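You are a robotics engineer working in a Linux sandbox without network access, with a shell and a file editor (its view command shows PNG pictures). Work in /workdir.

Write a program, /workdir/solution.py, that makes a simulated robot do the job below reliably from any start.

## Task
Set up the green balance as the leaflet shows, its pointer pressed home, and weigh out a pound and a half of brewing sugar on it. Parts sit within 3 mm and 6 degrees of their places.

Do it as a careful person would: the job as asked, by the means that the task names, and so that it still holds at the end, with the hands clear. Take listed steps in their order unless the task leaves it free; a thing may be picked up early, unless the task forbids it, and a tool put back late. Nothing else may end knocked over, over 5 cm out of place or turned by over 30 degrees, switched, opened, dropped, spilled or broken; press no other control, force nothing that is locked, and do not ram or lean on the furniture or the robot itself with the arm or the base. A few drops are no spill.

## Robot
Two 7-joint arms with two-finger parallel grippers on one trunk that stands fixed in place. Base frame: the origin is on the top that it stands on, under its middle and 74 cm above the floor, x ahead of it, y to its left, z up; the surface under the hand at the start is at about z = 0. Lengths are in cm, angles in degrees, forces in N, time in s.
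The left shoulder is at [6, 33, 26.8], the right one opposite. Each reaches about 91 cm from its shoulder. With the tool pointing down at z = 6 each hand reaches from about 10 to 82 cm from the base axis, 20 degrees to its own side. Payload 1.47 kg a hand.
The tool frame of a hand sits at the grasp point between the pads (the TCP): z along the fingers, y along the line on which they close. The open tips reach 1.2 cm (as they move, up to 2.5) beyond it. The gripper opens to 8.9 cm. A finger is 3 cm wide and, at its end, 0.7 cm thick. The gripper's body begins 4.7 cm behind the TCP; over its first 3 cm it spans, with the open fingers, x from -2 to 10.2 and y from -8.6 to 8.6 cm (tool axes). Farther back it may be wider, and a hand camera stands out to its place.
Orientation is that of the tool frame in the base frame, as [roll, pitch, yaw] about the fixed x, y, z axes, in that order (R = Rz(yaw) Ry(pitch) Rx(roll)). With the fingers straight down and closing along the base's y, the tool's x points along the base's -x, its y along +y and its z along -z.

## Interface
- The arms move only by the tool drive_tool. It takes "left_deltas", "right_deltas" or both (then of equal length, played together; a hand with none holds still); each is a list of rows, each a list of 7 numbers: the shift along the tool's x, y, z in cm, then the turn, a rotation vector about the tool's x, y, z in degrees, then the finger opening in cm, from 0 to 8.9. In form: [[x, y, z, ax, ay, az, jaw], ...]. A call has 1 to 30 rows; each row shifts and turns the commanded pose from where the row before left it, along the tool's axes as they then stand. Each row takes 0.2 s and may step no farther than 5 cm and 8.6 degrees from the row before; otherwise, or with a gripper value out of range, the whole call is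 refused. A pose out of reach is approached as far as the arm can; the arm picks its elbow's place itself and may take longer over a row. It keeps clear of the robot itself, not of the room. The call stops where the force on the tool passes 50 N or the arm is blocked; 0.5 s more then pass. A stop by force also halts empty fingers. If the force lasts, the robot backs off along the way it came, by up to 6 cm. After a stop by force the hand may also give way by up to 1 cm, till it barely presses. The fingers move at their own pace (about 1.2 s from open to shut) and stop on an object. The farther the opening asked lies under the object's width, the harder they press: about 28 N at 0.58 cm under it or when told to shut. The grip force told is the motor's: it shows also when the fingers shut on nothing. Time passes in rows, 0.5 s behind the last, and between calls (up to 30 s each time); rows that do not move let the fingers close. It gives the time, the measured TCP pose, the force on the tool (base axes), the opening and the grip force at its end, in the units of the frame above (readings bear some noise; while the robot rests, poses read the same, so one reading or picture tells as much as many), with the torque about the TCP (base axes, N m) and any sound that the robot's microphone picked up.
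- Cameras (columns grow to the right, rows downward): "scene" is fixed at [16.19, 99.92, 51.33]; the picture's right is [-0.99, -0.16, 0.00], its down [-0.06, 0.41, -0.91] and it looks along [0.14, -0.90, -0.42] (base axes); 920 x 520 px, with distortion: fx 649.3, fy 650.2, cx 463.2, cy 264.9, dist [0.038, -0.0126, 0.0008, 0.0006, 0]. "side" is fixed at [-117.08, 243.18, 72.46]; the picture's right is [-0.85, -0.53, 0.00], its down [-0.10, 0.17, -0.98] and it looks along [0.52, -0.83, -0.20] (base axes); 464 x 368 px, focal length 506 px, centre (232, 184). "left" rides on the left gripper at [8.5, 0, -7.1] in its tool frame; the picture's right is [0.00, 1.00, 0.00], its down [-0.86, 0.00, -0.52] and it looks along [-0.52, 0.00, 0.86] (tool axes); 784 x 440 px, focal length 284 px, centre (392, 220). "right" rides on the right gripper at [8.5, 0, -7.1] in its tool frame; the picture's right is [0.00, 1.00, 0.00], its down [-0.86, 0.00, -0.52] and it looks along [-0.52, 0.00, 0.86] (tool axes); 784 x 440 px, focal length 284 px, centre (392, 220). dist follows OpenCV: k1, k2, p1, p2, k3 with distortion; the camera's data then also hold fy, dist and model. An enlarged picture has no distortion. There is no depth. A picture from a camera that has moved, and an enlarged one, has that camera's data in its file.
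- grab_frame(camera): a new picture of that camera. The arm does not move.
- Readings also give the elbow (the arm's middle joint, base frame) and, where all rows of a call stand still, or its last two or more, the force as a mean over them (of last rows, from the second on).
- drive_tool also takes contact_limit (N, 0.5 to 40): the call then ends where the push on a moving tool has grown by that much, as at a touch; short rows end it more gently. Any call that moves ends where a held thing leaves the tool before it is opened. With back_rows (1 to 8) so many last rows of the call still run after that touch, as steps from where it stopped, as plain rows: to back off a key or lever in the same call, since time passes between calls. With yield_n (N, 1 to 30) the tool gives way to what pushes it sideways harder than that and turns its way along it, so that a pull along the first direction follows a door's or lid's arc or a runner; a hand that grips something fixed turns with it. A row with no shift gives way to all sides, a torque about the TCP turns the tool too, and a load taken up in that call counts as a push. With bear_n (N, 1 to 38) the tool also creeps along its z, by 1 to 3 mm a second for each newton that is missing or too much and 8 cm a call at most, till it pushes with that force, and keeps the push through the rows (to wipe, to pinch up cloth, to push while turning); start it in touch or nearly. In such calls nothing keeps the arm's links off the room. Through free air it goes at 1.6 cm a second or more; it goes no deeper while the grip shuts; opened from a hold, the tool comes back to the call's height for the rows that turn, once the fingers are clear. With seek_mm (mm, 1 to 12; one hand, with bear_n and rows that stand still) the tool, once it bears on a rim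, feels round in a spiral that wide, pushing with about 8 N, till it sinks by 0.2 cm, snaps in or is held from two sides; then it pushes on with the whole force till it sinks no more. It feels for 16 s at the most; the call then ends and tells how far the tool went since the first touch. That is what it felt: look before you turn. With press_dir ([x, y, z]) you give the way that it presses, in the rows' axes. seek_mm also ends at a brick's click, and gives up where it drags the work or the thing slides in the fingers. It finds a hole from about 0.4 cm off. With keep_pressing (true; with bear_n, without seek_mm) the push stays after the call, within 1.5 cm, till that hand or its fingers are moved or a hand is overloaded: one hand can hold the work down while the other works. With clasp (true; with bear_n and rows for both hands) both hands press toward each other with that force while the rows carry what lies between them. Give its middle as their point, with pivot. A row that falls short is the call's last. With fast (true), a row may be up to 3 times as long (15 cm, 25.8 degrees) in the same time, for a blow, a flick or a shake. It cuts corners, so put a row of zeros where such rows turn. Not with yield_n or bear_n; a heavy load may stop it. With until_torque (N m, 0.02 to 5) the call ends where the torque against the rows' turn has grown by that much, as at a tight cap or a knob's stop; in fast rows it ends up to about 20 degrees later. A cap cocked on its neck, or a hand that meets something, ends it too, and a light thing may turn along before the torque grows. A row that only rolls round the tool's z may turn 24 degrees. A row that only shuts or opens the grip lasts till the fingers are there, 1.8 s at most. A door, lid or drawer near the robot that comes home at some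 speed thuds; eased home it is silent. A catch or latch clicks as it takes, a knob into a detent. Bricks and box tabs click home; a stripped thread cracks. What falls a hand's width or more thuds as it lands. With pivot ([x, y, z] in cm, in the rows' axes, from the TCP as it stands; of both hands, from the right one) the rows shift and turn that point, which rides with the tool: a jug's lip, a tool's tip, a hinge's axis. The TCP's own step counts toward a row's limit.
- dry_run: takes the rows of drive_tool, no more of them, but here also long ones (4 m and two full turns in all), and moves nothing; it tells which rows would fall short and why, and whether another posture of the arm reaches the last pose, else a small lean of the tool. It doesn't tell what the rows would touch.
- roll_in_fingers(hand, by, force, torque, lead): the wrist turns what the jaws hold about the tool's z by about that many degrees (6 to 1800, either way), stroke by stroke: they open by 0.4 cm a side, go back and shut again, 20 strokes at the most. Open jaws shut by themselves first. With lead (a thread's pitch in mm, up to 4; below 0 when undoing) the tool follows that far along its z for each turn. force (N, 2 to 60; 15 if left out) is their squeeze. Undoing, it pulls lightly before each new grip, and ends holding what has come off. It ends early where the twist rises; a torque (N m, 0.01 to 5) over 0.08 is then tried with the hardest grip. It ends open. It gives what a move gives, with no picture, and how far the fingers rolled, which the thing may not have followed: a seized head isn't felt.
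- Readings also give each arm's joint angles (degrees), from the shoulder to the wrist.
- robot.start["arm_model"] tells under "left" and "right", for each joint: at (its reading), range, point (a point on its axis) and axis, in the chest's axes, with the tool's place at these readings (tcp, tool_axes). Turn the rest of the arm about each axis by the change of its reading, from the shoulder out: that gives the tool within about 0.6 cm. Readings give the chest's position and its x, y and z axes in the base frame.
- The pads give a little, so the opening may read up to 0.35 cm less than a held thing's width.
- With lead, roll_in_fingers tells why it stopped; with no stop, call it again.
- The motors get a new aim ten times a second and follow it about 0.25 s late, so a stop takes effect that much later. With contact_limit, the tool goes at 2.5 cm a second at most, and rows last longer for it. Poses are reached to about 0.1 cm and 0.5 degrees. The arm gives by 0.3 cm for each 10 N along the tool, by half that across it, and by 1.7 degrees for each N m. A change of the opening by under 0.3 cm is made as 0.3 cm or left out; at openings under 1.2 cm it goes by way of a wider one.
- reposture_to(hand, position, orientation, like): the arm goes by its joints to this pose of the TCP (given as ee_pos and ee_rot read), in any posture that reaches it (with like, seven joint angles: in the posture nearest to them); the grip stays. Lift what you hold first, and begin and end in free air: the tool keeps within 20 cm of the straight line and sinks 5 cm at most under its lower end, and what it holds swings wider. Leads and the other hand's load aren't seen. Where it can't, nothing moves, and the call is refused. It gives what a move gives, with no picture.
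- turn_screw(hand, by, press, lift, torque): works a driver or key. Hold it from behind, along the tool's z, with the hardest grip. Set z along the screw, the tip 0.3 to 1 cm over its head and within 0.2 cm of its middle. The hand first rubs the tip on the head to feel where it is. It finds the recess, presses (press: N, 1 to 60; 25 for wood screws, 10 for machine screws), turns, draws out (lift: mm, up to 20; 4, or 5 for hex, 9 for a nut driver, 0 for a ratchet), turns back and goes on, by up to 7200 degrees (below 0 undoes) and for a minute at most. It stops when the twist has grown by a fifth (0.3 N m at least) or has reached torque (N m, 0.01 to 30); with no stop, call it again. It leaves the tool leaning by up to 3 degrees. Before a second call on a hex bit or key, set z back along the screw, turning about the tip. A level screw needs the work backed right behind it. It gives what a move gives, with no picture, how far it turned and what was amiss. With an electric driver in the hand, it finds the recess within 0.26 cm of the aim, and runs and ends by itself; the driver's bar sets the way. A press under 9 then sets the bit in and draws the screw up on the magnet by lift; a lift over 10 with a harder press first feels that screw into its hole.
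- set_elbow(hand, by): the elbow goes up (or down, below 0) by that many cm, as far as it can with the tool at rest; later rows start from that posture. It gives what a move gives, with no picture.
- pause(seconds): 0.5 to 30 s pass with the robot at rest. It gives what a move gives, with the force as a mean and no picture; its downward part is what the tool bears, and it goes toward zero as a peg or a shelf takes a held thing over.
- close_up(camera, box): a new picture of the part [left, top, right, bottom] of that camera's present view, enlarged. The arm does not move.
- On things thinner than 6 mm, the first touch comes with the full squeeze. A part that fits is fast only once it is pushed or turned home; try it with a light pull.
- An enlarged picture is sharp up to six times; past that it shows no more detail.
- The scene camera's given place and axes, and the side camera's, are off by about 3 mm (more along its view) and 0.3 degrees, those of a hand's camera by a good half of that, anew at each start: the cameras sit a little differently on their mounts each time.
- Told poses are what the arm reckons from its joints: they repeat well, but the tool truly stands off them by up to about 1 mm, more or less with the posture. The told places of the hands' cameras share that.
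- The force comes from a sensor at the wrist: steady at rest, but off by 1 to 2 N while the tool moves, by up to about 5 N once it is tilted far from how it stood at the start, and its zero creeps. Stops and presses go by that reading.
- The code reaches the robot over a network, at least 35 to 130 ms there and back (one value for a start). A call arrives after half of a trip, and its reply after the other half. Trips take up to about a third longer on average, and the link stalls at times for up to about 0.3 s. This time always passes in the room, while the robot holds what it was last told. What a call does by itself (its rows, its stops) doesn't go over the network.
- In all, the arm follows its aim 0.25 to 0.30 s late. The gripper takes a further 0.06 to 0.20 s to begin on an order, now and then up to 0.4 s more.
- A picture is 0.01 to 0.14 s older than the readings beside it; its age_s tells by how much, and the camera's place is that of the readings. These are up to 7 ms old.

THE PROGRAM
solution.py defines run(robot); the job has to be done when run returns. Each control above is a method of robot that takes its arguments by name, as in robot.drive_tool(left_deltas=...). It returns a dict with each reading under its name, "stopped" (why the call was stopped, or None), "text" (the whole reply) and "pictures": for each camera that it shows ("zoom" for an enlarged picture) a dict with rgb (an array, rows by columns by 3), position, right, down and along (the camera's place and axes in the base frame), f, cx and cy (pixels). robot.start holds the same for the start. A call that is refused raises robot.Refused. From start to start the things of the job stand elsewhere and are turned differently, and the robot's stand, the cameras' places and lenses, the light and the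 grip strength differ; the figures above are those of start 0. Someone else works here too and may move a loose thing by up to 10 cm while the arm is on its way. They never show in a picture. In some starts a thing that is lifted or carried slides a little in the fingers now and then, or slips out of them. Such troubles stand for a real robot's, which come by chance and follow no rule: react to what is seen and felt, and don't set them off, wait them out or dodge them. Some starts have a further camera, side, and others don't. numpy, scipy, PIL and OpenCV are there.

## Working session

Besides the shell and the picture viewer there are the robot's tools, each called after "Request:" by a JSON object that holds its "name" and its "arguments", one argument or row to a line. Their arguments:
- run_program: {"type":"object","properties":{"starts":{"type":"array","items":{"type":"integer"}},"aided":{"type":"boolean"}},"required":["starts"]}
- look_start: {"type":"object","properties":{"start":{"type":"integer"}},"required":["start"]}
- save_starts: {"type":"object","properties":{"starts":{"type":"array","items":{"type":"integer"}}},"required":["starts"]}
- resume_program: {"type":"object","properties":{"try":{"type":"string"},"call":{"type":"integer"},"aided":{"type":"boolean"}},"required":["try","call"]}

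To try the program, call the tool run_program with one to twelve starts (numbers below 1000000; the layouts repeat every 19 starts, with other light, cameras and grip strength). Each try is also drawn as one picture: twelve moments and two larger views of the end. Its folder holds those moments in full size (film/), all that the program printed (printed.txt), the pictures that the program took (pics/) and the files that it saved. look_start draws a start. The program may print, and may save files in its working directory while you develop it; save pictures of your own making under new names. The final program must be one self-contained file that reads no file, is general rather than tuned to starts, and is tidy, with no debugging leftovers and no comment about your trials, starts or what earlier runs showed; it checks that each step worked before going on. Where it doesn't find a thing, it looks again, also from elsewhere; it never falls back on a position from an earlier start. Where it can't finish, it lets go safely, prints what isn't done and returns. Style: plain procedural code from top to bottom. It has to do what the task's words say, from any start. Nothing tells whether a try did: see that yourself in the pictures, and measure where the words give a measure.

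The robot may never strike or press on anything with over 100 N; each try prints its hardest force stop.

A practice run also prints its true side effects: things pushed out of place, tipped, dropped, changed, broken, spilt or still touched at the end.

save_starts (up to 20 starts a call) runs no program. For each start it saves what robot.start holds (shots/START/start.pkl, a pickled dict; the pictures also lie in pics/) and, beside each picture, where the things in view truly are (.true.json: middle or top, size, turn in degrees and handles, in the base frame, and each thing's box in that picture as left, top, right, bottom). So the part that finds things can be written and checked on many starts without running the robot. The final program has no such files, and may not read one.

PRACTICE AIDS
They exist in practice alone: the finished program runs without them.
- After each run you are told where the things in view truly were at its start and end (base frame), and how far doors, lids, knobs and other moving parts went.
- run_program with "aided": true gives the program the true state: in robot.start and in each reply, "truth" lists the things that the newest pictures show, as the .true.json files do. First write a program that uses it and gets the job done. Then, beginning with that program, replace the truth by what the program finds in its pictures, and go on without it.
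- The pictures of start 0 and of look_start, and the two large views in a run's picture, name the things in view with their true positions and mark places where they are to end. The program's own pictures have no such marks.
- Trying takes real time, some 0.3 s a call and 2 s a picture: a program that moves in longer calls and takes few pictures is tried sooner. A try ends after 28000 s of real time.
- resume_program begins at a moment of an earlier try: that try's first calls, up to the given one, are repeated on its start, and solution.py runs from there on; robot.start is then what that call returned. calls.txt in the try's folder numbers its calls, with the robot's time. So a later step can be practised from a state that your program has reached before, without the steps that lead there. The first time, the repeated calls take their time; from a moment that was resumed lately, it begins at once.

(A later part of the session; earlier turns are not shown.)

```bash
cd /workdir; wc -l src/*.py dev/*.py; cat src/a_geom.py src/b_things.py
```

```text
   149 src/a_geom.py
   192 src/b_things.py
   135 src/c_vision.py
   176 src/d_search.py
   132 src/e_motion.py
   174 src/f_look.py
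   199 src/g_plan.py
   212 src/h_steps.py
     5 dev/build.py
    18 dev/col.py
    36 dev/col2.py
    73 dev/dbg.py
    38 dev/dims.py
    55 dev/lib0.py
    77 dev/lib1.py
    12 dev/mont.py
    20 dev/replay.py
  1369 dev/sol.py
    12 dev/t_cal.py
    17 dev/t_cal2.py
    10 dev/t_dims.py
     7 dev/t_maps.py
    39 dev/t_plan.py
    17 dev/t_search.py
     8 dev/t_show.py
    41 dev/tri.py
    33 dev/u.py
    13 dev/v.py
  3269 total
"""Sets up the green kitchen balance and weighs out a pound and a half of brewing sugar.

Lengths are in cm, angles in degrees and forces in N; a pose is a 4 x 4 matrix. Every thing is a
set of convex solids, which serves both to fit it to pictures and to keep the hands off it.
"""
import heapq
import itertools
from functools import lru_cache
from types import SimpleNamespace

import cv2
import numpy as np
from scipy import ndimage
from scipy.spatial import ConvexHull
from scipy.spatial.transform import Rotation

X, Y, Z = np.eye(3)
inverse = np.linalg.inv
length = np.linalg.norm


# ---------------------------------------------------------------------------------------------
# Poses and shapes
# ---------------------------------------------------------------------------------------------

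def unit(vectors):
    return vectors / np.maximum(length(vectors, axis=-1, keepdims=True), 1e-9)


def wrap(angle):
    return (angle + 180) % 360 - 180


def bearing(vector):
    return np.degrees(np.arctan2(vector[1], vector[0]))


def turn(vector):
    return Rotation.from_rotvec(vector, degrees=True).as_matrix()


def turn_of(matrix):
    return Rotation.from_matrix(matrix).as_rotvec(degrees=True)


def swing(start, end):
    """The shortest turn, as a rotation vector, from one direction to another."""
    axis = np.cross(start, end)
    return unit(axis + 1e-8 * X) * np.degrees(np.arctan2(length(axis), start @ end))


def frame(place=(0, 0, 0), axes=np.eye(3)):
    pose = np.eye(4)
    pose[:3, :3], pose[:3, 3] = axes, place
    return pose


def carried(pose, points):
    return np.asarray(points, float) @ pose[:3, :3].T + pose[:3, 3]


def shifted(pose, shift):
    return frame(shift) @ pose


def turned(pose, vector, pivot):
    axes = turn(vector)
    return frame(pivot - axes @ pivot, axes) @ pose


def apart(first, second):
    """The distance and the angle between two poses."""
    step = inverse(first) @ second
    return length(step[:3, 3]), length(turn_of(step[:3, :3]))


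def corners(xs, ys, zs):
    return np.array(list(itertools.product(xs, ys, zs)), float)


def ring(radius, z, count=32):
    angles = np.arange(count) * 2 * np.pi / count
    radius /= np.cos(np.pi / count)
    return np.c_[radius * np.cos(angles), radius * np.sin(angles), np.full(count, z)]


def solid(colour, *point_sets, spacing=0.4):
    """The convex hull of the points: its planes, and points along its edges with their faces."""
    hull = ConvexHull(np.vstack(point_sets))
    normals = hull.equations[:, :3]
    points, tangents, faces = [], [], []
    for face, (triangle, neighbours) in enumerate(zip(hull.simplices, hull.neighbors)):
        for index, other in enumerate(neighbours):
            if face < other and normals[face] @ normals[other] < 0.9999:
                start, end = hull.points[np.delete(triangle, index)]
                count = int(np.ceil(length(end - start) / spacing))
                points += [start + (end - start) * (k + 0.5) / count for k in range(count)]
                tangents += [(end - start) / count] * count
                faces += [normals[[face, other]]] * count
    planes = np.unique(hull.equations.round(6) + 0.0, axis=0)
    return SimpleNamespace(points=np.array(points), tangents=np.array(tangents),
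                           faces=np.array(faces), colours=np.full(len(points), colour),
                           planes=planes, counts=np.array([len(planes)]))


def box(colour, xs, ys, zs, spacing=0.4):
    return solid(colour, corners(xs, ys, zs), spacing=spacing)


def vessel(shape, floor):
    """An open vessel keeps all its edges, but only its floor is solid."""
    shape.planes[shape.planes[:, 2].argmax(), 3] = -floor
    return shape


def joined(shapes):
    return SimpleNamespace(**{key: np.concatenate([getattr(shape, key) for shape in shapes])
                              for key in vars(shapes[0])})


def placed(shape, pose):
    axes = pose[:3, :3].T
    return SimpleNamespace(points=carried(pose, shape.points), tangents=shape.tangents @ axes,
                           faces=shape.faces @ axes, colours=shape.colours,
                           planes=shape.planes @ inverse(pose), counts=shape.counts)


def per_solid(operation, values, shape):
    ends = np.cumsum(shape.counts).tolist()
    return np.array([operation.reduce(values[start:end]) for start, end in zip([0] + ends, ends)])


def distances(points, shape):
    """How far each point lies outside the shape; below zero inside it."""
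    heights = shape.planes[:, :3] @ points.T + shape.planes[:, 3:]
    return per_solid(np.maximum, heights, shape).min(axis=0)


def hidden(eye, points, shape):
    """Which points the shape hides from the eye."""
    near = (shape.planes[:, :3] @ eye + shape.planes[:, 3])[:, None]
    far = shape.planes[:, :3] @ points.T + shape.planes[:, 3:]
    crossing = np.abs(near) / (np.abs(near - far) + 1e-9)
    enters = np.where(near > 0, np.where(far < 0, crossing, np.inf), 0)
    leaves = np.where((near <= 0) & (far > 0), crossing, 1)
    enters, leaves = per_solid(np.maximum, enters, shape), per_solid(np.minimum, leaves, shape)
    return ((enters > 0.03) & (leaves > enters + 0.002)).any(axis=0)


# ---------------------------------------------------------------------------------------------
# The hand
# ---------------------------------------------------------------------------------------------

SIDES = {"left": 1, "right": -1}
OTHER = {"left": "right", "right": "left"}
SHOULDERS = {hand: np.array([6.0, 33.0 * side, 26.8]) for hand, side in SIDES.items()}
DOWN = np.diag([-1.0, 1.0, -1.0])
OPEN = 8.9
CAMERA = frame([8.5, 0, -7.1], turn(-31.17 * Y) @ turn(90 * Z))
FOCAL, PICTURE = 283.6, np.array([784, 440])


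def tip(opening):
    """How far the finger tips reach beyond the TCP."""
    return np.sqrt(5.5 ** 2 - (opening / 2 - 0.9) ** 2) - 2.98


@lru_cache(maxsize=None)
def hand_shape(opening):
    end, inner = tip(opening), opening / 2
    joint_y = np.interp(opening, [0, 3, 6, OPEN], [5.2, 6.6, 7.8, 8.7])
    joint_z = np.interp(opening, [0, 3, 6, OPEN], [-3.7, -4.5, -5.5, -6.8])
    solids = [solid("", corners([-2.5, 2.5], [-5.2, 5.2], [-4.6]),
                    corners([-3.8, 3.8], [-5.2, 5.2], [-15]), spacing=1.5),
              box("", [-5.4, -3], [-2.5, 2.5], [-12, -8.5], 1.5),
              solid("", carried(CAMERA, corners([-1.4, 1.4], [-1.4, 1.4], [-2.9, -0.1])),
                    corners([3.7], [-1, 1], [-13.5, -11]), spacing=1.5),
              solid("", ring(4.5, -15, 8), ring(4.5, -30, 8), spacing=2)]
    for side in (-1, 1):
        pad = [side * inner, side * (inner + 0.7)]
        solids += [solid("", corners([-1.5, 1.5], pad, [end - 4.1, end - 0.15]),
                         corners([-1.35, 1.35], pad, [end])),
                   box("", [-0.75, 0.75], [side * inner, side * (inner + 1.3)],
                       [end - 4.5, end - 1], 0.8),
                   solid("", corners([-1.3, 1.3], [side * (inner + 0.3), side * (inner + 1.6)],
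                                     [end - 3.8]),
                         corners([-0.7, 0.7], [side * joint_y], [joint_z + 0.4, joint_z - 1]),
                         corners([-1.3, 1.3], [side * 1.5], [-6]), spacing=0.8)]
    return joined(solids)


# ---------------------------------------------------------------------------------------------
# The kit. The balance's frame lies on the table under its pivot, with x towards the leaflet and
# y towards the spike; a part's frame lies in the middle of its foot.
# ---------------------------------------------------------------------------------------------

BOARD_TOP = 0.9
ROUND = range(0, 360, 15)
BEAM_ARM, BEAM_SWING, PIVOT = 10.0, 4.0, 6.7 * Z
BOARD = box("", [-11, 21], [-40, 40], [-1, BOARD_TOP], 1)
LEAFLET = solid("", corners([22.2, 42], [-22.3, 22.3], [0, 1.2]),
                corners([36.5, 42], [-22.3, 22.3], [26.5]), spacing=1)
FRAME = joined([
    box("green", [-5, 5], [-13.5, 13.5], [BOARD_TOP, 2.7]),
    box("green", [2.25, 3.35], [-3.4, 3.4], [7.95, 9.6]),
    *(solid("green", corners(xs, [-3.2, 3.2], [2.7]), corners(xs, [-1.05, 1.05], [7.6]))
      for xs in ([1.3, 1.95], [-1.3, -1.95])),
    box("", [14.4, 15.6], [4.05, 10.95], [BOARD_TOP, 2.1]),
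    box("", [14.7, 15.3], [-0.3, 0.3], [BOARD_TOP, 2.1])])
BEAM = joined([box("dark", [-1.1, 1.1], [-10.5, 10.5], [6.1, 7.3]),
               solid("", ring(0.3, 7.3, 8), ring(0.3, 8.6, 8))])
SPIKE = joined([solid("dark", ring(2.39, 8.55), ring(2.39, 8.9)),
                solid("", ring(0.5, 8.9, 8), ring(0.5, 14.7, 8))])
CRADLE = joined([box("dark", [-10.2, 10.2], [-1.2, 1.2], [8.55, 8.9]),
                 box("dark", [-1.2, 1.2], [-4.2, 4.2], [8.55, 8.9]),
                 *(box("dark", [9.8 * side, 10.2 * side], [-1.2, 1.2], [8.9, 10.2])
                   for side in (-1, 1)),
                 *(box("dark", [-1.2, 1.2], [3.85 * side, 4.2 * side], [8.9, 10.2])
                   for side in (-1, 1))])


def balance_shape(tilt):
    """The balance with its beam level (0), or its spike's side down (1) or up (-1)."""
    arm = turn(-tilt * BEAM_SWING * X) @ (BEAM_ARM * Y)
    return joined([FRAME, placed(BEAM, turned(frame(), -tilt * BEAM_SWING * X, PIVOT)),
                   placed(SPIKE, frame(arm)), placed(CRADLE, frame(-arm))])


def grip(point, closing, width, bites, cost=0.0):
    """Where a part may be taken. The jaws close along `closing`; a bite tells how far their tips
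    go past the point, and how far off the pads' middle it lies. Earlier bites are better."""
    return SimpleNamespace(point=np.array(point, float), closing=closing, width=width,
                           bites=bites, cost=cost)


def patch(points, normal, colour, share):
    """A stretch of a part's surface, and the share of it that has the colour."""
    return SimpleNamespace(points=points + 0.05 * normal, normal=normal, colour=colour, share=share)


def kind(shape, grips, turns=ROUND, rests=(Z, X), flips=(), patches=()):
    """A sort of part: the turns about its axis that change nothing, which of its directions may
    point up at rest, and the flips that only its patches tell apart."""
    low, high = shape.points.min(axis=0), shape.points.max(axis=0)
    return SimpleNamespace(shape=shape, colour=shape.colours[0], middle=(low + high) / 2,
                           size=high - low, grips=grips, turns=turns, rests=rests, flips=flips,
                           patches=patches)


def spokes(step, span=180):
    return [turn(angle * Z) @ Y for angle in range(0, span, step)]


def disc(radii, z):
    return np.vstack([ring(radius, z, 48) for radius in radii])


def weight_kind(radius, height):
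    bites = ((0.5, 0), (0.15, 0), (0.2, 0.6))
    radii = np.linspace(0.9, radius - 0.4, 8)
    return kind(solid("dark", ring(radius, 0), ring(radius, height)),
                [grip(height / 2 * Z, spoke, 2 * radius, bites) for spoke in spokes(15)],
                flips=[180 * Y], patches=[patch(disc(radii, height), Z, "cream", 0.12),
                                          patch(disc(radii, 0), -Z, "cream", 0.0)])


def pack_kind(colour, height):
    patches = [patch(disc([1.6, 1.9], height), Z, colour, 0.0),
               patch(disc([1.6, 1.9], 0), -Z, colour, 1.0)]
    for side in spokes(90, 360):
        row = 2.55 * side + np.outer(np.linspace(-2.2, 2.2, 20), np.cross(Z, side))
        patches += [patch(row + 0.67 * height * Z, side, colour, 0.0),
                    patch(row + 0.33 * height * Z, side, colour, 0.8)]
    grips = [grip(z * Z, spoke, 5.3, ((1.5, 0), (0.3, 0)), cost) for spoke in spokes(90)
             for z, cost in ((height - 2.2, 0), (height / 2 + 1, 0.1), (2.5, 1))]
    return kind(box(colour, [-2.55, 2.55], [-2.55, 2.55], [0, height]), grips, (0, 90, 180, 270),
                (Z, X, Y), [180 * Y], patches)


def plate_kind():
    quarters = [angle * X for angle in (0, 90, 180, 270)]
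    patches = []
    for side in (-1, 1):
        scale = corners([0.2 * side], np.linspace(-2, 2, 60), np.linspace(3.2, 5.4, 16))
        for quarter, share in zip(quarters, (0.14, 0.07, 0.0, 0.07)):
            patches.append(patch(carried(turned(frame(), quarter, 2.9 * Z), scale), side * X,
                                 "dark", share))
    grips = [grip((0, 0, 4.0), X, 0.4, ((1.2, 0), (0.2, 0))),
             grip((0, 0, 4.0), Y, 6.0, ((0.6, 0), (0.12, 0), (0, 1.0)), 1),
             *(grip(point, X, 0.4, ((0.8, 0), (0, 0)), 0.5)
               for point in ((0, 1.5, 3.8), (0, -1.5, 3.8), (0, 0, 1.6)))]
    return kind(box("cream", [-0.2, 0.2], [-3, 3], [0, 5.8]), grips, (0, 180), (X,), quarters[1:],
                patches)


def pointer_kind():
    hub = solid("red", ring(0.72, 0, 16), ring(0.72, 1.62, 16), ring(0.27, 2.12, 16), spacing=0.2)
    needle = solid("red", ring(0.27, 2.12, 16), ring(0.08, 5.6, 16), spacing=0.2)
    bites = ((0.5, 0), (0.2, 0), (0.2, 0.6), (0.2, 0.9), (0, 0), (0, 0.3), (0, 0.6), (0, 0.8))
    return kind(joined([hub, needle]), [grip(0.85 * Z, spoke, 1.4, bites) for spoke in spokes(30)],
                rests=(X,))


def dish_kind():
    bites = ((0.5, 0), (0.1, 0), (-0.1, 0.6))
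    return kind(vessel(solid("brass", ring(4.55, 0.05), ring(4.58, 1.7)), 0.4),
                [grip(4.31 * spoke + 1.1 * Z, spoke, 0.55, bites) for spoke in spokes(15, 360)],
                rests=(Z,))


def pan_kind():
    rounded = [ring(0.6, z, 12) + corner for z in (0, 3) for corner in corners([-9, 9], [-3, 3], [0])]
    bites = ((0.7, 0), (0.2, 0))
    grips = [grip((x, 0, 2), Y, 7.4, bites, abs(x) / 30) for x in (-3.5, 0, 3.5)]
    grips += [grip((x, y, 2), Y, 0.4, bites, 2) for x in (-3.5, 0, 3.5) for y in (-3.5, 3.5)]
    return kind(vessel(solid("brass", *rounded), 0.4), grips, (0, 180), (Z,))


def thing_of(name, sort, seat=None, mouth=0.0, pounds=0.0):
    """A thing on the bench. A part has a seat on the level balance, which it goes straight down
    into from the height `mouth`."""
    return SimpleNamespace(name=name, kind=sort, seat=seat, mouth=mouth, pounds=pounds,
                           pose=None, last_seen=None, seated=False)


def kit():
    """The parts in the leaflet's order, then the things that are to stay where they are."""
    pack = pack_kind("orange", 11.8)
    return [thing_of("scale plate", plate_kind(), (2.8, 0, 8.4), 9.6),
            thing_of("pointer", pointer_kind(), (0, 0, 7.35), 8.6),
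            thing_of("weight dish", dish_kind(), (0, BEAM_ARM, 8.9), 14.7, 0.4),
            thing_of("pan", pan_kind(), (0, -BEAM_ARM, 8.9), 10.2, 0.4),
            thing_of("one-pound weight", weight_kind(2.9, 2.5), (0, BEAM_ARM, 9.3), 14.7, 1.0),
            thing_of("half-pound weight", weight_kind(2.3, 2.0), (0, BEAM_ARM, 11.8), 14.7, 0.5),
            thing_of("first pack of brewing sugar", pack, (6, -BEAM_ARM, 9.3), 11.9, 0.5),
            thing_of("second pack of brewing sugar", pack, (0, -BEAM_ARM, 9.3), 11.9, 0.5),
            thing_of("third pack of brewing sugar", pack, (-6, -BEAM_ARM, 9.3), 11.9, 0.5),
            thing_of("quarter-pound weight", weight_kind(1.8, 1.7)),
            thing_of("pack of granulated sugar", pack_kind("blue", 9.6))]
```

```bash
cd /workdir; cat src/c_vision.py src/d_search.py
```

```text
# ---------------------------------------------------------------------------------------------
# Pictures
# ---------------------------------------------------------------------------------------------

def ramp(values, start, end):
    return np.clip((values - start) / (end - start), 0, 1)


def colour_maps(rgb):
    """For each colour of the kit, how much every pixel of a white-balanced picture has it."""
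    red, green, blue = np.log(rgb + 8).transpose(2, 0, 1)
    warm, yellow, light = red - green, green - blue, rgb.max(axis=2)
    light = light / np.percentile(rgb[::4, ::4, 1], 65)
    golden = ramp(0.12 + 0.25 * yellow - warm, -0.03, 0.03)
    wooden = cv2.dilate(ramp(warm, 0.115, 0.15), np.ones((4, 4)))
    return {"green": ramp(-warm, 0.03, 0.12) * ramp(yellow, -0.06, 0) * ramp(yellow, 0.45, 0.3),
            "red": ramp(warm - 1.5 * np.abs(yellow), 0.1, 0.4),
            "blue": ramp(-yellow, 0.1, 0.25),
            "brass": ramp(yellow - np.maximum(warm, 0), 0.24, 0.45) * golden,
            "orange": ramp(warm, 0.24, 0.36) * ramp(yellow - 0.7 * warm, -0.05, 0.05) * (1 - golden),
            "cream": ramp(warm + yellow, 0.07, 0.15) * ramp(warm, -0.04, 0) * (1 - wooden)
            * ramp(yellow, 0.5, 0.35) * ramp(light, 0.5, 0.7),
            "dark": ramp(light, 0.9, 0.5) * ramp(np.hypot(warm, yellow), 0.4, 0.12)}


def view_of(picture, white, mount):
    """A picture with its colours mapped and its camera's pose corrected by the mount's error."""
    told = frame(picture["position"], np.c_[picture["right"], picture["down"], picture["along"]])
    rgb = cv2.GaussianBlur((picture["rgb"] / white).astype(np.float32), (0, 0), 0.7)
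    return SimpleNamespace(told=told, pose=told @ mount, focal=picture["f"], rgb=rgb,
                           centre=np.array([picture["cx"], picture["cy"]]) - 0.5,
                           maps=colour_maps(rgb), hands=[])


def pixels(view, points):
    local = (points - view.pose[:3, 3]) @ view.pose[:3, :3]
    return view.centre + view.focal * local[..., :2] / np.maximum(local[..., 2:], 0.01)


def in_frame(view, points):
    where = pixels(view, points)
    return ((where > 2) & (where < PICTURE - 3)).all(axis=-1)


def sampled(view, image, points):
    """The image's values where the points show."""
    where = pixels(view, points).reshape(-1, 2).astype(np.float32)
    rows = np.resize(where, (len(where) // 4096 + 1, min(len(where) + 1, 4096), 2))
    values = cv2.remap(image, rows, None, cv2.INTER_LINEAR).reshape(-1, *image.shape[2:])
    return values[:len(where)].reshape(*points.shape[:-1], *image.shape[2:])


def visible(view, points, blockers):
    return in_frame(view, points) & ~hidden(view.pose[:3, 3], points,
                                            joined(blockers + view.hands))


def probes(view, shape, blockers, scale):
    """Short lines across the shape's visible edges, and how strongly an edge shows along each."""
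    rays = shape.points - view.pose[:3, 3]
    facing = np.einsum("nfk,nk->nf", shape.faces, rays) < 0
    outline = facing[:, 0] != facing[:, 1]
    crease = facing.all(axis=1) & (shape.faces.prod(axis=1).sum(axis=1) < 0.5) & (scale < 0.1)
    chosen = np.flatnonzero((outline | crease) & (shape.colours != ""))
    points, rays = shape.points[chosen], rays[chosen]
    across = np.cross(shape.tangents[chosen], unit(rays))
    normals = unit(across) * np.sign((across * shape.faces[chosen].sum(axis=1)).sum(axis=1))[:, None]
    pixel = max(np.mean(rays @ view.pose[:3, 2]), 1) / view.focal
    scale = max(scale, 0.8 * pixel)
    clear = ~hidden(view.pose[:3, 3], points, shape)
    for side in (-1, 1):
        clear &= visible(view, points + (side * normals - 2 * unit(rays)) * (0.12 + scale / 2),
                         blockers)
    chosen, points, normals = chosen[clear], points[clear], normals[clear]
    offsets = np.linspace(-3, 3, 31) * scale
    step = max(0.2 * scale, 1.2 * pixel)
    lines = points[:, None] + normals[:, None] * offsets[:, None]
    reach = normals[:, None] * step
    contrast = length(sampled(view, view.rgb, lines + reach)
                      - sampled(view, view.rgb, lines - reach), axis=-1)
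    gate = np.zeros_like(contrast)
    for colour in set(shape.colours[chosen]):
        own = shape.colours[chosen] == colour
        inside, outside = (sampled(view, view.maps[colour], lines[own] + side * 1.7 * reach[own])
                           for side in (-1, 1))
        gate[own] = np.maximum(ramp(inside - outside, 0.03, 0.35) * outline[chosen[own], None],
                               0.25 * inside * (scale < 0.1))
    gate *= in_frame(view, lines + 2 * reach) & in_frame(view, lines - 2 * reach)
    peaks = contrast == ndimage.maximum_filter1d(contrast, 3, mode="constant", cval=np.inf)
    strengths = peaks * gate * contrast ** 2 / (contrast ** 2 + 12 ** 2)
    return SimpleNamespace(points=points, normals=normals, offsets=offsets, scale=scale,
                           strengths=strengths, outline=outline[chosen],
                           lengths=length(across[clear], axis=1), noise=np.hypot(0.04, scale / 2))


def fit(shape, pose, views, blockers, spread, start=0.4, axes=np.eye(3), camera_spread=(0,) * 6):
    """Fits the shape's edges to the views and gives its pose and the share of its outline found.

    The spreads tell how far the pose (along and about the axes) and the views' camera may be off;
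    the camera's correction is made in the views themselves.
    """
    spreads = np.r_[spread, camera_spread] * np.tile(np.repeat([1, np.pi / 180], 3), 2)
    total = np.zeros(12)
    scales = [scale for scale in (0.8, 0.6, 0.4, 0.3, 0.2, 0.12, 0.07, 0.05) if scale <= start]
    for scale in scales:
        body = placed(shape, pose)
        pivot = body.points.mean(axis=0)
        lines = [probes(view, body, blockers, scale) for view in views]
        slopes = [np.c_[line.normals @ axes, np.cross(line.points - pivot, line.normals) @ axes,
                        -line.normals @ view.pose[:3, :3],
                        np.cross(view.pose[:3, 3] - line.points, line.normals) @ view.pose[:3, :3]]
                  * spreads for view, line in zip(views, lines)]
        step = np.zeros(12)
        for _ in range(5):
            matrix, vector, found, expected = np.eye(12), -total, 0.0, 1.0
            for line, slope in zip(lines, slopes):
                misses = (line.offsets - (slope @ step)[:, None]) / line.scale
                pulls = line.strengths * np.exp(-misses ** 2 / 2) + 1e-9
                targets = pulls @ line.offsets / pulls.sum(axis=1)
                sure = pulls.max(axis=1)
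                weights = sure * line.lengths / line.noise ** 2
                matrix += slope.T @ (slope * weights[:, None])
                vector = vector + slope.T @ (weights * targets)
                near = line.strengths * np.exp(-(misses * line.scale / (0.1 + line.scale / 2)) ** 2)
                found += near.max(axis=1) @ (line.lengths * line.outline)
                expected += line.lengths @ line.outline
            step = np.linalg.solve(matrix, vector)
        total += step
        step = step * spreads
        pose = shifted(turned(pose, np.degrees(axes @ step[3:6]), pivot), axes @ step[:3])
        for view in views:
            view.pose = view.pose @ frame(step[6:9], turn(np.degrees(step[9:])))
    return pose, found / expected


# ---------------------------------------------------------------------------------------------
# Finding things in pictures
# ---------------------------------------------------------------------------------------------

FOUND = 0.3


def among(thing, things):
    return any(thing is other for other in things)


def bodies(state, *but):
    """The balance and the things whose places are known, as they stand."""
    return [placed(balance_shape(beam_tilt(state)), state.balance)] + [
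        placed(thing.kind.shape, thing.pose) for thing in state.things
        if thing.pose is not None and not among(thing, but)]


def beam_tilt(state, *more):
    """Which way the seated parts, and these as well, tip the beam."""
    loads = [thing.pounds * thing.seat[1] for thing in state.things
             if thing.seated or among(thing, more)]
    return int(np.sign(round(sum(loads), 3)))


def seat_pose(state, part, tilt):
    rise = -tilt * part.seat[1] * np.sin(np.radians(BEAM_SWING))
    return state.balance @ frame(part.seat + rise * Z)


def ground(state, points):
    """The height of the board or the table under the points."""
    local = carried(inverse(state.balance), points) * [1, 1, 0]
    return BOARD_TOP * (distances(local, BOARD) < 0)


def rolled_up(sort, pose):
    """A round part's pose, turned about its axis so that its y lies level."""
    return pose @ frame(axes=turn(bearing(pose[2]) * Z)) if sort.turns is ROUND else pose


def at_rest(state, sort, pose):
    """The pose set flat on the board or the table, if that is how the part lies; else None."""
    pose, middle = rolled_up(sort, pose), carried(pose, sort.middle)
    for up in [*sort.rests, *-np.array(sort.rests)]:
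        tilt = swing(pose[:3, :3] @ up, Z)
        level = turned(pose, tilt, middle)
        drop = carried(level, sort.shape.points)[:, 2].min() - ground(state, middle[None])[0]
        if np.radians(length(tilt)) * sort.size.max() < 0.55 and abs(drop) < 0.3:
            return shifted(level, -drop * Z)
    return None


def refined(state, thing, pose, views, start=0.4):
    """The thing's pose fitted to the views, and the share of its outline that they show."""
    shape, blockers = thing.kind.shape, bodies(state, thing)
    free, support = fit(shape, pose, views, blockers, (1, 1, 0.3, 5, 5, 20), start)
    for guess, scale in ((free, 0.12), (pose, start)):
        level = at_rest(state, thing.kind, guess)
        if level is not None:
            level, backing = fit(shape, level, views, blockers, (1, 1, 0, 0, 0, 20), scale)
            if backing > support - 0.07 and at_rest(state, thing.kind, level) is not None:
                return level, backing
    return rolled_up(thing.kind, free), support


def coloured_points(state, thing, views):
    """Points in free space that have the thing's colour in most views that show them."""
    grid = np.mgrid[-28:41:0.7, -62:52:0.7, 0.4:18:0.7].reshape(3, -1).T
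    points = carried(state.balance, grid)
    votes = np.array([sampled(view, cv2.dilate(view.maps[thing.kind.colour], np.ones((3, 3))), points)
                      > 0.5 for view in views])
    framed = np.array([in_frame(view, points) for view in views])
    chosen = np.flatnonzero(votes.sum(axis=0) >= np.maximum(2, 0.4 * framed.sum(axis=0)))
    known = bodies(state, thing) + [placed(BOARD, state.balance), state.room]
    kept = []
    for batch in np.array_split(chosen, len(chosen) // 3000 + 1):
        batch = batch[distances(points[batch], joined(known)) > 0.1]
        seen = np.array([visible(view, points[batch], known) for view in views])
        if thing.kind.colour == "cream":
            for view, row in zip(views, seen):
                eye = view.pose[:3, 3]
                behind = eye + (points[batch] - eye) * eye[2] / (eye[2] - points[batch, 2:])
                row &= ~hidden(eye, behind, state.room)
        count = (seen & votes[:, batch]).sum(axis=0)
        kept.append(points[batch[count >= np.maximum(2, 0.7 * seen.sum(axis=0))]])
    return np.vstack(kept)


def cover(sort, views, middles, axes):
    """For many poses at once: how much of the part has its colour, less its surroundings."""
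    picks = np.linspace(0, len(sort.shape.points) - 1, 60).astype(int)
    edge = sort.shape.points[picks] - sort.middle
    inner = edge * np.resize([0.9, 0.75, 0.5], (60, 1))
    outer = edge + 0.9 * unit(sort.shape.faces[picks].sum(axis=1))
    points = middles[:, None] + np.vstack([inner, outer]) @ axes.transpose(0, 2, 1)
    values = np.array([sampled(view, view.maps[sort.colour], points) for view in views])
    framed = np.array([in_frame(view, points) for view in views])
    shares = values.sum(axis=0) / np.maximum(framed.sum(axis=0), 2)
    return shares[:, :60].mean(axis=1) - (shares[:, 60:] ** 2).mean(axis=1)


def guesses(state, sort, points, views, up):
    """Likely poses among the points, best first: at rest with `up` upward, or anyhow if None."""
    random, count = state.random, 2000
    cells = np.unique(points // 5, axis=0, return_inverse=True)[1].ravel()
    odds = 1 / np.bincount(cells)[cells] ** 0.7
    middles = points[random.choice(len(points), count, p=odds / odds.sum())]
    if up is None:
        axes, free = Rotation.random(count, random).as_matrix(), np.ones(3)
    else:
        axes, free = turn(np.outer(random.uniform(0, 360, count), Z)) @ turn(swing(up, Z)), Z
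    for wobble, modes in ((1.0, 12), (1.0, 6), (0.7, 4), (0.4, 3), (0.2, 3)):
        middles = middles + random.normal(0, 0.6 * wobble, middles.shape)
        axes = turn(random.normal(0, 14 * wobble, middles.shape) * free) @ axes
        if up is not None:
            middles[:, 2] = ground(state, middles) + sort.size @ up / 2
        scores = cover(sort, views, middles, axes)
        left, groups = np.argsort(-scores), []
        while len(left) and len(groups) < modes:
            near = length(middles[left] - middles[left[0]], axis=1) < 4
            groups.append(np.resize(left[near][:8], 200))
            left = left[~near]
        best = [(scores[group[0]], frame(middles[group[0]], axes[group[0]]) @ frame(-sort.middle))
                for group in groups]
        middles, axes = middles[np.concatenate(groups)], axes[np.concatenate(groups)]
    return [pose for score, pose in best if score > max(0.15, 0.6 * best[0][0])]


def plausible(state, thing, pose):
    """Whether the thing could stay in this pose: touching something, and inside nothing."""
    body = placed(thing.kind.shape, pose)
    others = joined(bodies(state, thing) + [placed(BOARD, state.balance)])
    depths = np.minimum(distances(body.points, others), body.points[:, 2])
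    return ((depths < -0.6).mean() < 0.02
            and min(depths.min(), distances(others.points, body).min()) < 0.6)


def right_way_up(state, thing, pose, views):
    """Of the poses with the same outline, the one whose print agrees with the views."""
    options = [pose] + [pose @ turned(frame(), flip, thing.kind.middle) for flip in thing.kind.flips]
    errors = np.zeros(len(options))
    for (index, option), area, view in itertools.product(enumerate(options), thing.kind.patches, views):
        points = carried(option, area.points)
        facing = unit(view.pose[:3, 3] - points[0]) @ option[:3, :3] @ area.normal
        seen = visible(view, points, bodies(state, thing)) if facing > 0.2 else np.zeros(1)
        if seen.mean() > 0.6:
            share = sampled(view, view.maps[area.colour], points[seen]).mean()
            errors[index] += (share - area.share) ** 2 * facing * view.focal
    return options[np.argmin(errors - [0.01 * option[2, 2] for option in options])]


def search(state, thing, views, hints=()):
    """Looks for the thing at the hinted poses and all over the views; gives its pose, or None."""
    points = coloured_points(state, thing, views)
    poses = list(hints)
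    for up in (Z, X, None) if len(points) else ():
        poses += guesses(state, thing.kind, points, views, up)
    best, most = None, FOUND
    for pose in poses:
        pose, support = refined(state, thing, pose, views)
        support += 0.05 * (at_rest(state, thing.kind, pose) is not None)
        DBG.append((0, carried(pose, thing.kind.middle), pose[2, 2], support * plausible(state, thing, pose)))
        if support > most and plausible(state, thing, pose):
            best, most = pose, support
    if best is not None and at_rest(state, thing.kind, best) is None:
        for axis in spokes(60, 360):
            pose = turned(best, 12 * axis, carried(best, thing.kind.middle))
            pose, support = refined(state, thing, pose, views)
            if support > most and plausible(state, thing, pose):
                best, most = pose, support
    return None if best is None else right_way_up(state, thing, best, views)

DBG = []
```

```bash
cd /workdir; cat src/e_motion.py src/f_look.py
```

```text
# ---------------------------------------------------------------------------------------------
# Moving the hands
# ---------------------------------------------------------------------------------------------

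TRAVEL_FLOOR = 14.0
ROBOT = joined([solid("", ring(radius, 0, 12) + foot, ring(radius, 60, 12) + foot, spacing=2)
                for radius, foot in ((8, [0, 0, 0]), (8, [6, 33, 0]), (8, [6, -33, 0]))])


def tool(state, hand):
    """The measured pose of the hand."""
    axes = Rotation.from_euler("xyz", state.reading[hand + "_ee_rot"], degrees=True).as_matrix()
    return frame(state.reading[hand + "_ee_pos"] + state.skew[hand], axes)


def hand_body(state, hand):
    opening = np.clip(round(state.reading[hand + "_width"], 1), 0, OPEN)
    return placed(hand_shape(opening), tool(state, hand))


def polar(hand, pose):
    """A pose as reach, azimuth and height about the shoulder, yaw, and lean (three numbers).
    The yaw is counted within the stretch that the wrist can turn through."""
    out = pose[:3, 3] - SHOULDERS[hand]
    lean = swing(Z, -pose[:3, 2])
    middle = bearing(out) + 170 * SIDES[hand]
    yaw = middle + wrap(bearing(turn(-lean) @ -pose[:3, 0]) - middle)
    return np.r_[length(out[:2]), bearing(out), out[2], yaw, lean]


def line(start, end, step=3.0, twist=7.0):
    distance, angle = apart(start, end)
    count = int(np.ceil(max(distance / step, angle / twist) - 1e-6))
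    vector = turn_of(start[:3, :3].T @ end[:3, :3])
    return [frame(start[:3, 3] + share * (end - start)[:3, 3], start[:3, :3] @ turn(share * vector))
            for share in np.linspace(0, 1, count + 1)[1:]]


def arc(hand, start, end, step=3.0, twist=7.0):
    """Poses from start to end on a way round the shoulder."""
    first, last = polar(hand, start), polar(hand, end)
    change = last - first
    distance = length([change[0], np.radians(change[1]) * max(first[0], last[0]), change[2]])
    count = int(np.ceil(max(distance / step, (abs(change[3]) + length(change[4:])) / twist) - 1e-6))
    return [frame(SHOULDERS[hand] + turn(azimuth * Z) @ [reach, 0, height],
                  turn(lean) @ turn(yaw * Z) @ DOWN)
            for reach, azimuth, height, yaw, *lean in np.linspace(first, last, count + 1)[1:]]


def gap(body, obstacles):
    """The least distance between the body and the obstacles, as far as it is under 1.5 cm."""
    least = 1.5
    low, high = body.points.min(axis=0) - least, body.points.max(axis=0) + least
    middle, radius = (low + high) / 2, length(high - low) / 2
    for other in obstacles:
        if least > -0.3 and distances(middle[None], other)[0] < radius:
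            near = other.points[(np.abs(other.points - middle) < high - middle).all(axis=1)]
            least = min(least, distances(body.points, other).min(),
                        distances(near, body).min() if len(near) else least)
    return least


def surroundings(state, hand, *but):
    return bodies(state, *but) + [state.room, ROBOT,
                                  placed(hand_shape(OPEN), lookout(state, OTHER[hand]))]


def route(state, hand, start, end, moving, obstacles, step=3.0, twist=7.0):
    """Poses up, across and down again, as low as the moving shape keeps clear of the obstacles."""
    lowest = max(pose[2, 3] + max(0, TRAVEL_FLOOR - carried(pose, moving.points)[:, 2].min())
                 for pose in (start, end))
    for height in np.arange(lowest, max(lowest, 40) + 1, 2.5):
        first, last = (shifted(pose, (height - pose[2, 3]) * Z) for pose in (start, end))
        if all(gap(placed(moving, pose), obstacles) > 1 for pose in arc(hand, first, last, 3, 15)):
            break
    return (line(start, first, step, twist) + arc(hand, first, last, step, twist)
            + line(last, end, step, twist))


def drive(state, hand, path, still=2, **options):
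    """Moves the hand through the poses; gives why it was stopped, or None."""
    poses = [state.aim[hand], *path]
    poses += [poses[-1]] * still
    steps = [inverse(before) @ after for before, after in zip(poses, poses[1:])]
    rows = [np.r_[step[:3, 3], turn_of(step[:3, :3]), state.opening[hand]].tolist() for step in steps]
    for first in range(0, len(rows), 30):
        state.reading = state.robot.drive_tool(**{hand + "_deltas": rows[first:first + 30]}, **options)
        if state.reading["stopped"]:
            break
    distance, angle = apart(poses[-1], tool(state, hand))
    arrived = not state.reading["stopped"] and distance < 0.6 and angle < 3
    state.aim[hand] = poses[-1] if arrived else tool(state, hand)
    return state.reading["stopped"] or (None if arrived else "the hand fell short")


def move(state, hand, pose, step=3.0, **options):
    return drive(state, hand, line(state.aim[hand], pose, step), **options)


def rise(state, hand, height):
    return move(state, hand, shifted(state.aim[hand], height * Z), 1.5)


def set_jaws(state, hand, opening):
    state.opening[hand] = float(np.clip(opening, 0, OPEN))
    drive(state, hand, [], 3)


def travel(state, hand, pose):
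    """Takes the empty hand over everything to the pose."""
    return drive(state, hand, route(state, hand, state.aim[hand], pose, hand_shape(OPEN),
                                    surroundings(state, hand), 4.5, 8))


def eye_pose(hand, eye, roll=0.0):
    """The hand's pose that has its camera at the eye, looking down and a little ahead."""
    yaw = SIDES[hand] * max(0, SIDES[hand] * bearing(eye - SHOULDERS[hand]) + 15)
    axes = turn(roll * X) @ turn(yaw * Z) @ turn(20 * Y) @ DOWN
    return frame(eye - axes @ CAMERA[:3, 3], axes)


def lookout(state, hand):
    """Where the idle hand waits, with the balance in its camera's view."""
    return eye_pose(hand, carried(state.balance, [0, 34 * SIDES[hand], 37]), -20 * SIDES[hand])


def stand_aside(state, hand):
    if apart(state.aim[hand], lookout(state, hand))[0] > 1:
        state.opening[hand] = OPEN
        travel(state, hand, lookout(state, hand))


# ---------------------------------------------------------------------------------------------
# Looking around
# ---------------------------------------------------------------------------------------------

def picture(state, hand, target=None, span=None):
    """A view from the hand's camera: all of it, or enlarged to `span` cm high around the target."""
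    if target is None:
        taken = state.robot.grab_frame(camera=hand)["pictures"][hand]
    else:
        local = carried(inverse(tool(state, hand) @ CAMERA), target)
        depth = max(local[2], 1)
        half = PICTURE / 2 * np.clip(span * FOCAL / depth / PICTURE[1], 1 / 6, 1)
        centre = np.clip(PICTURE / 2 + FOCAL * local[:2] / depth, half, PICTURE - half)
        part = np.r_[centre - half, centre + half].astype(int).tolist()
        taken = state.robot.close_up(camera=hand, box=part)["pictures"]["zoom"]
    view = view_of(taken, state.white[hand], state.mount[hand])
    view.pose = shifted(view.pose, state.skew[hand])
    view.hands = [hand_body(state, side) for side in SIDES]
    return view


def view_from(state, hand, spot, target=None, span=None):
    """Takes the camera to a spot in the balance's frame and gives its view from there."""
    stand_aside(state, OTHER[hand])
    state.opening[hand] = OPEN
    travel(state, hand, eye_pose(hand, carried(state.balance, spot)))
    return picture(state, hand, target, span)


def register(state, view, blockers):
    """Corrects the view's pose by what it shows of the balance."""
    fit(balance_shape(beam_tilt(state)), state.balance, [view], blockers, (0,) * 6, 0.2,
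        camera_spread=(0.04, 0.04, 0.04, 0.05, 0.05, 0.05))


def find_balance(state):
    """Finds the balance by its green base, from one height after another."""
    for ahead, height in ((36, 48), (30, 56), (44, 54)):
        for hand, side in SIDES.items():
            drive(state, hand, arc(hand, state.aim[hand],
                                   eye_pose(hand, np.array([ahead, 24 * side, height])), 4.5, 8))
        views = [picture(state, hand) for hand in SIDES]
        grid = np.mgrid[5:75:0.5, -55:55:0.5, 2.7:3][:, :, :, 0].transpose(1, 2, 0)
        green = np.mean([sampled(view, view.maps["green"], grid) for view in views], axis=0)
        options = []
        for yaw in range(-40, 41, 4):
            local = np.abs(np.mgrid[-18:18.1:0.5, -18:18.1:0.5].transpose(1, 2, 0) @ turn(yaw * Z)[:2, :2])
            template = 2.0 * (local < [5, 13.5]).all(axis=2) - (local < [7, 15.5]).all(axis=2)
            match = cv2.filter2D(green, -1, template, borderType=cv2.BORDER_CONSTANT)
            options.append((match.max(), yaw, *grid.reshape(-1, 3)[match.argmax(), :2]))
        _, yaw, x, y = max(options)
        state.balance, support = max(
            (fit(balance_shape(0), frame([x, y, 0], turn(yaw * Z)) @ frame(along * Y), views, [],
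                 (2, 2, 0, 0, 0, 5), 0.8) for along in (-2, 0, 2)), key=lambda result: result[1])
        if support > FOUND:
            board = carried(state.balance, corners(range(-10, 21), range(-38, 39), [BOARD_TOP]))
            for hand, view in zip(SIDES, views):
                greys = sampled(view, view.rgb, board[in_frame(view, board)]) + 1
                state.white[hand] = state.white[hand] * np.median(greys / greys[:, 1:2], axis=0)
            state.room = placed(LEAFLET, state.balance)
            return True
    return False


def calibrate(state, hand):
    """Learns how the hand's camera sits and how the hand stands off, by viewing the balance with
    the wrist turned either way; gives views of the hand's half of the bench."""
    side = SIDES[hand]
    stand_aside(state, OTHER[hand])
    close = []
    for yaw, spot in ((180, (4, 3 * side, 28)), (180, (4, -6 * side, 40)), (10, (-4, 0, 28))):
        axes = turn(yaw * side * Z) @ turn(10 * Y) @ DOWN
        travel(state, hand, frame(carried(state.balance, spot) - axes @ CAMERA[:3, 3], axes))
        close.append(picture(state, hand, carried(state.balance, 5 * Z), 19))
    wide = overview(state, hand)
    pose, _ = fit(balance_shape(0), state.balance, close + wide, [], (1, 1, 0, 0, 0, 0.3), 0.6,
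                  camera_spread=(0.2, 0.2, 0.3, 0.2, 0.2, 0.2))
    state.mount[hand] = inverse(wide[0].told) @ wide[0].pose
    state.skew[hand] = state.balance[:3, 3] - pose[:3, 3]
    state.aim[hand] = shifted(state.aim[hand], state.skew[hand])
    state.balance = frame(state.balance[:3, 3], pose[:3, :3])
    for view in wide:
        view.pose = shifted(view.pose, state.skew[hand])
    return wide


def overview(state, hand):
    return [view_from(state, hand, (x, y * SIDES[hand], 46)) for x, y in ((12, 5), (-2, 18), (11, 35))]


def find_walls(state, views):
    """Adds a wall to the room on each side where the wood of the bench ends at a pale surface."""
    solids = [LEAFLET]
    for out, across, start in ((X, Y, 24), (Y, X, 42), (-Y, X, 42)):
        reaches = np.arange(start, start + 45, 0.5)
        along = np.r_[-50:-30, 30:45] if out is X else np.arange(-15, 15)
        points = carried(state.balance, reaches[:, None, None] * out + along[:, None] * across)
        seen = np.array([visible(view, points.reshape(-1, 3), [state.room]) for view in views])
        pale = np.array([sampled(view, view.maps["cream"], points) for view in views])
        seen = seen.reshape(pale.shape)
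        shares = (pale * seen).sum(axis=(0, 2)) / (seen.sum(axis=(0, 2)) + 1)
        wall = np.convolve(shares > 0.35, np.ones(8), "valid") == 8
        if wall.any():
            near = reaches[wall.argmax()] - 1.5
            solids.append(placed(box("", [near, near + 20], [-90, 90], [-5, 90], 30),
                                 frame(axes=turn(bearing(out) * Z))))
    state.room = placed(joined(solids), state.balance)


def note(thing, pose):
    thing.pose = pose
    if pose is not None:
        thing.last_seen = carried(pose, thing.kind.middle)


def find_missing(state, views):
    """Looks for every thing whose place isn't known, the large ones first."""
    for thing in sorted(state.things, key=lambda thing: -thing.kind.size.prod()):
        if thing.pose is None:
            note(thing, search(state, thing, views))


def nearer_hand(state, point):
    return "left" if carried(inverse(state.balance), point)[1] > -1 else "right"


def views_around(state, point, span=None, spin=0):
    """Three views of the point from above, enlarged to the span or else wide."""
    hand = nearer_hand(state, point)
    x, y, _ = carried(inverse(state.balance), point)
    middle = np.array([np.clip(x - 2, -2, 10), SIDES[hand] * np.clip(SIDES[hand] * y, 0, 35), 41])
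    spots = [middle + turn((spin + angle) * Z) @ X * [7, 13 * SIDES[hand], 0] for angle in (120, 240, 0)]
    return [view_from(state, hand, spot, point if span else None, span) for spot in spots]


def look_closely(state, thing, spin=0):
    """Measures the thing's pose from enlarged views of where it was last seen."""
    views = views_around(state, thing.last_seen, thing.kind.size.max() + 8, spin)
    hints = [] if thing.pose is None else [thing.pose]
    note(thing, search(state, thing, views, hints))


def locate(state, thing):
    """Finds the thing: where it was, then around there, then all over the bench."""
    for attempt in range(5):
        if attempt in (1, 3) and thing.last_seen is not None:
            find_missing(state, views_around(state, thing.last_seen, 40, 20 * attempt))
        elif attempt:
            find_missing(state, overview(state, "left") + overview(state, "right"))
        if thing.pose is not None:
            look_closely(state, thing, 30 * attempt)
        if thing.pose is not None:
            return True
    return False


def has_moved(state, thing, view):
    """Whether the view shows that the thing is no longer where it was."""
    others = bodies(state, thing)
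    if visible(view, carried(thing.pose, thing.kind.shape.points), others).mean() < 0.7:
        return False
    pose, support = fit(thing.kind.shape, thing.pose, [view], others, (0.5, 0.5, 0, 0, 0, 5))
    return support < 0.2 or length(carried(pose, thing.kind.middle) - thing.last_seen) > 0.8


def check_neighbours(state, thing):
    """Finds again those of the other loose things that have been moved."""
    view = picture(state, nearer_hand(state, thing.last_seen))
    for other in state.things:
        if other is not thing and other.pose is not None and not other.seated:
            if has_moved(state, other, view):
                locate(state, other)
```

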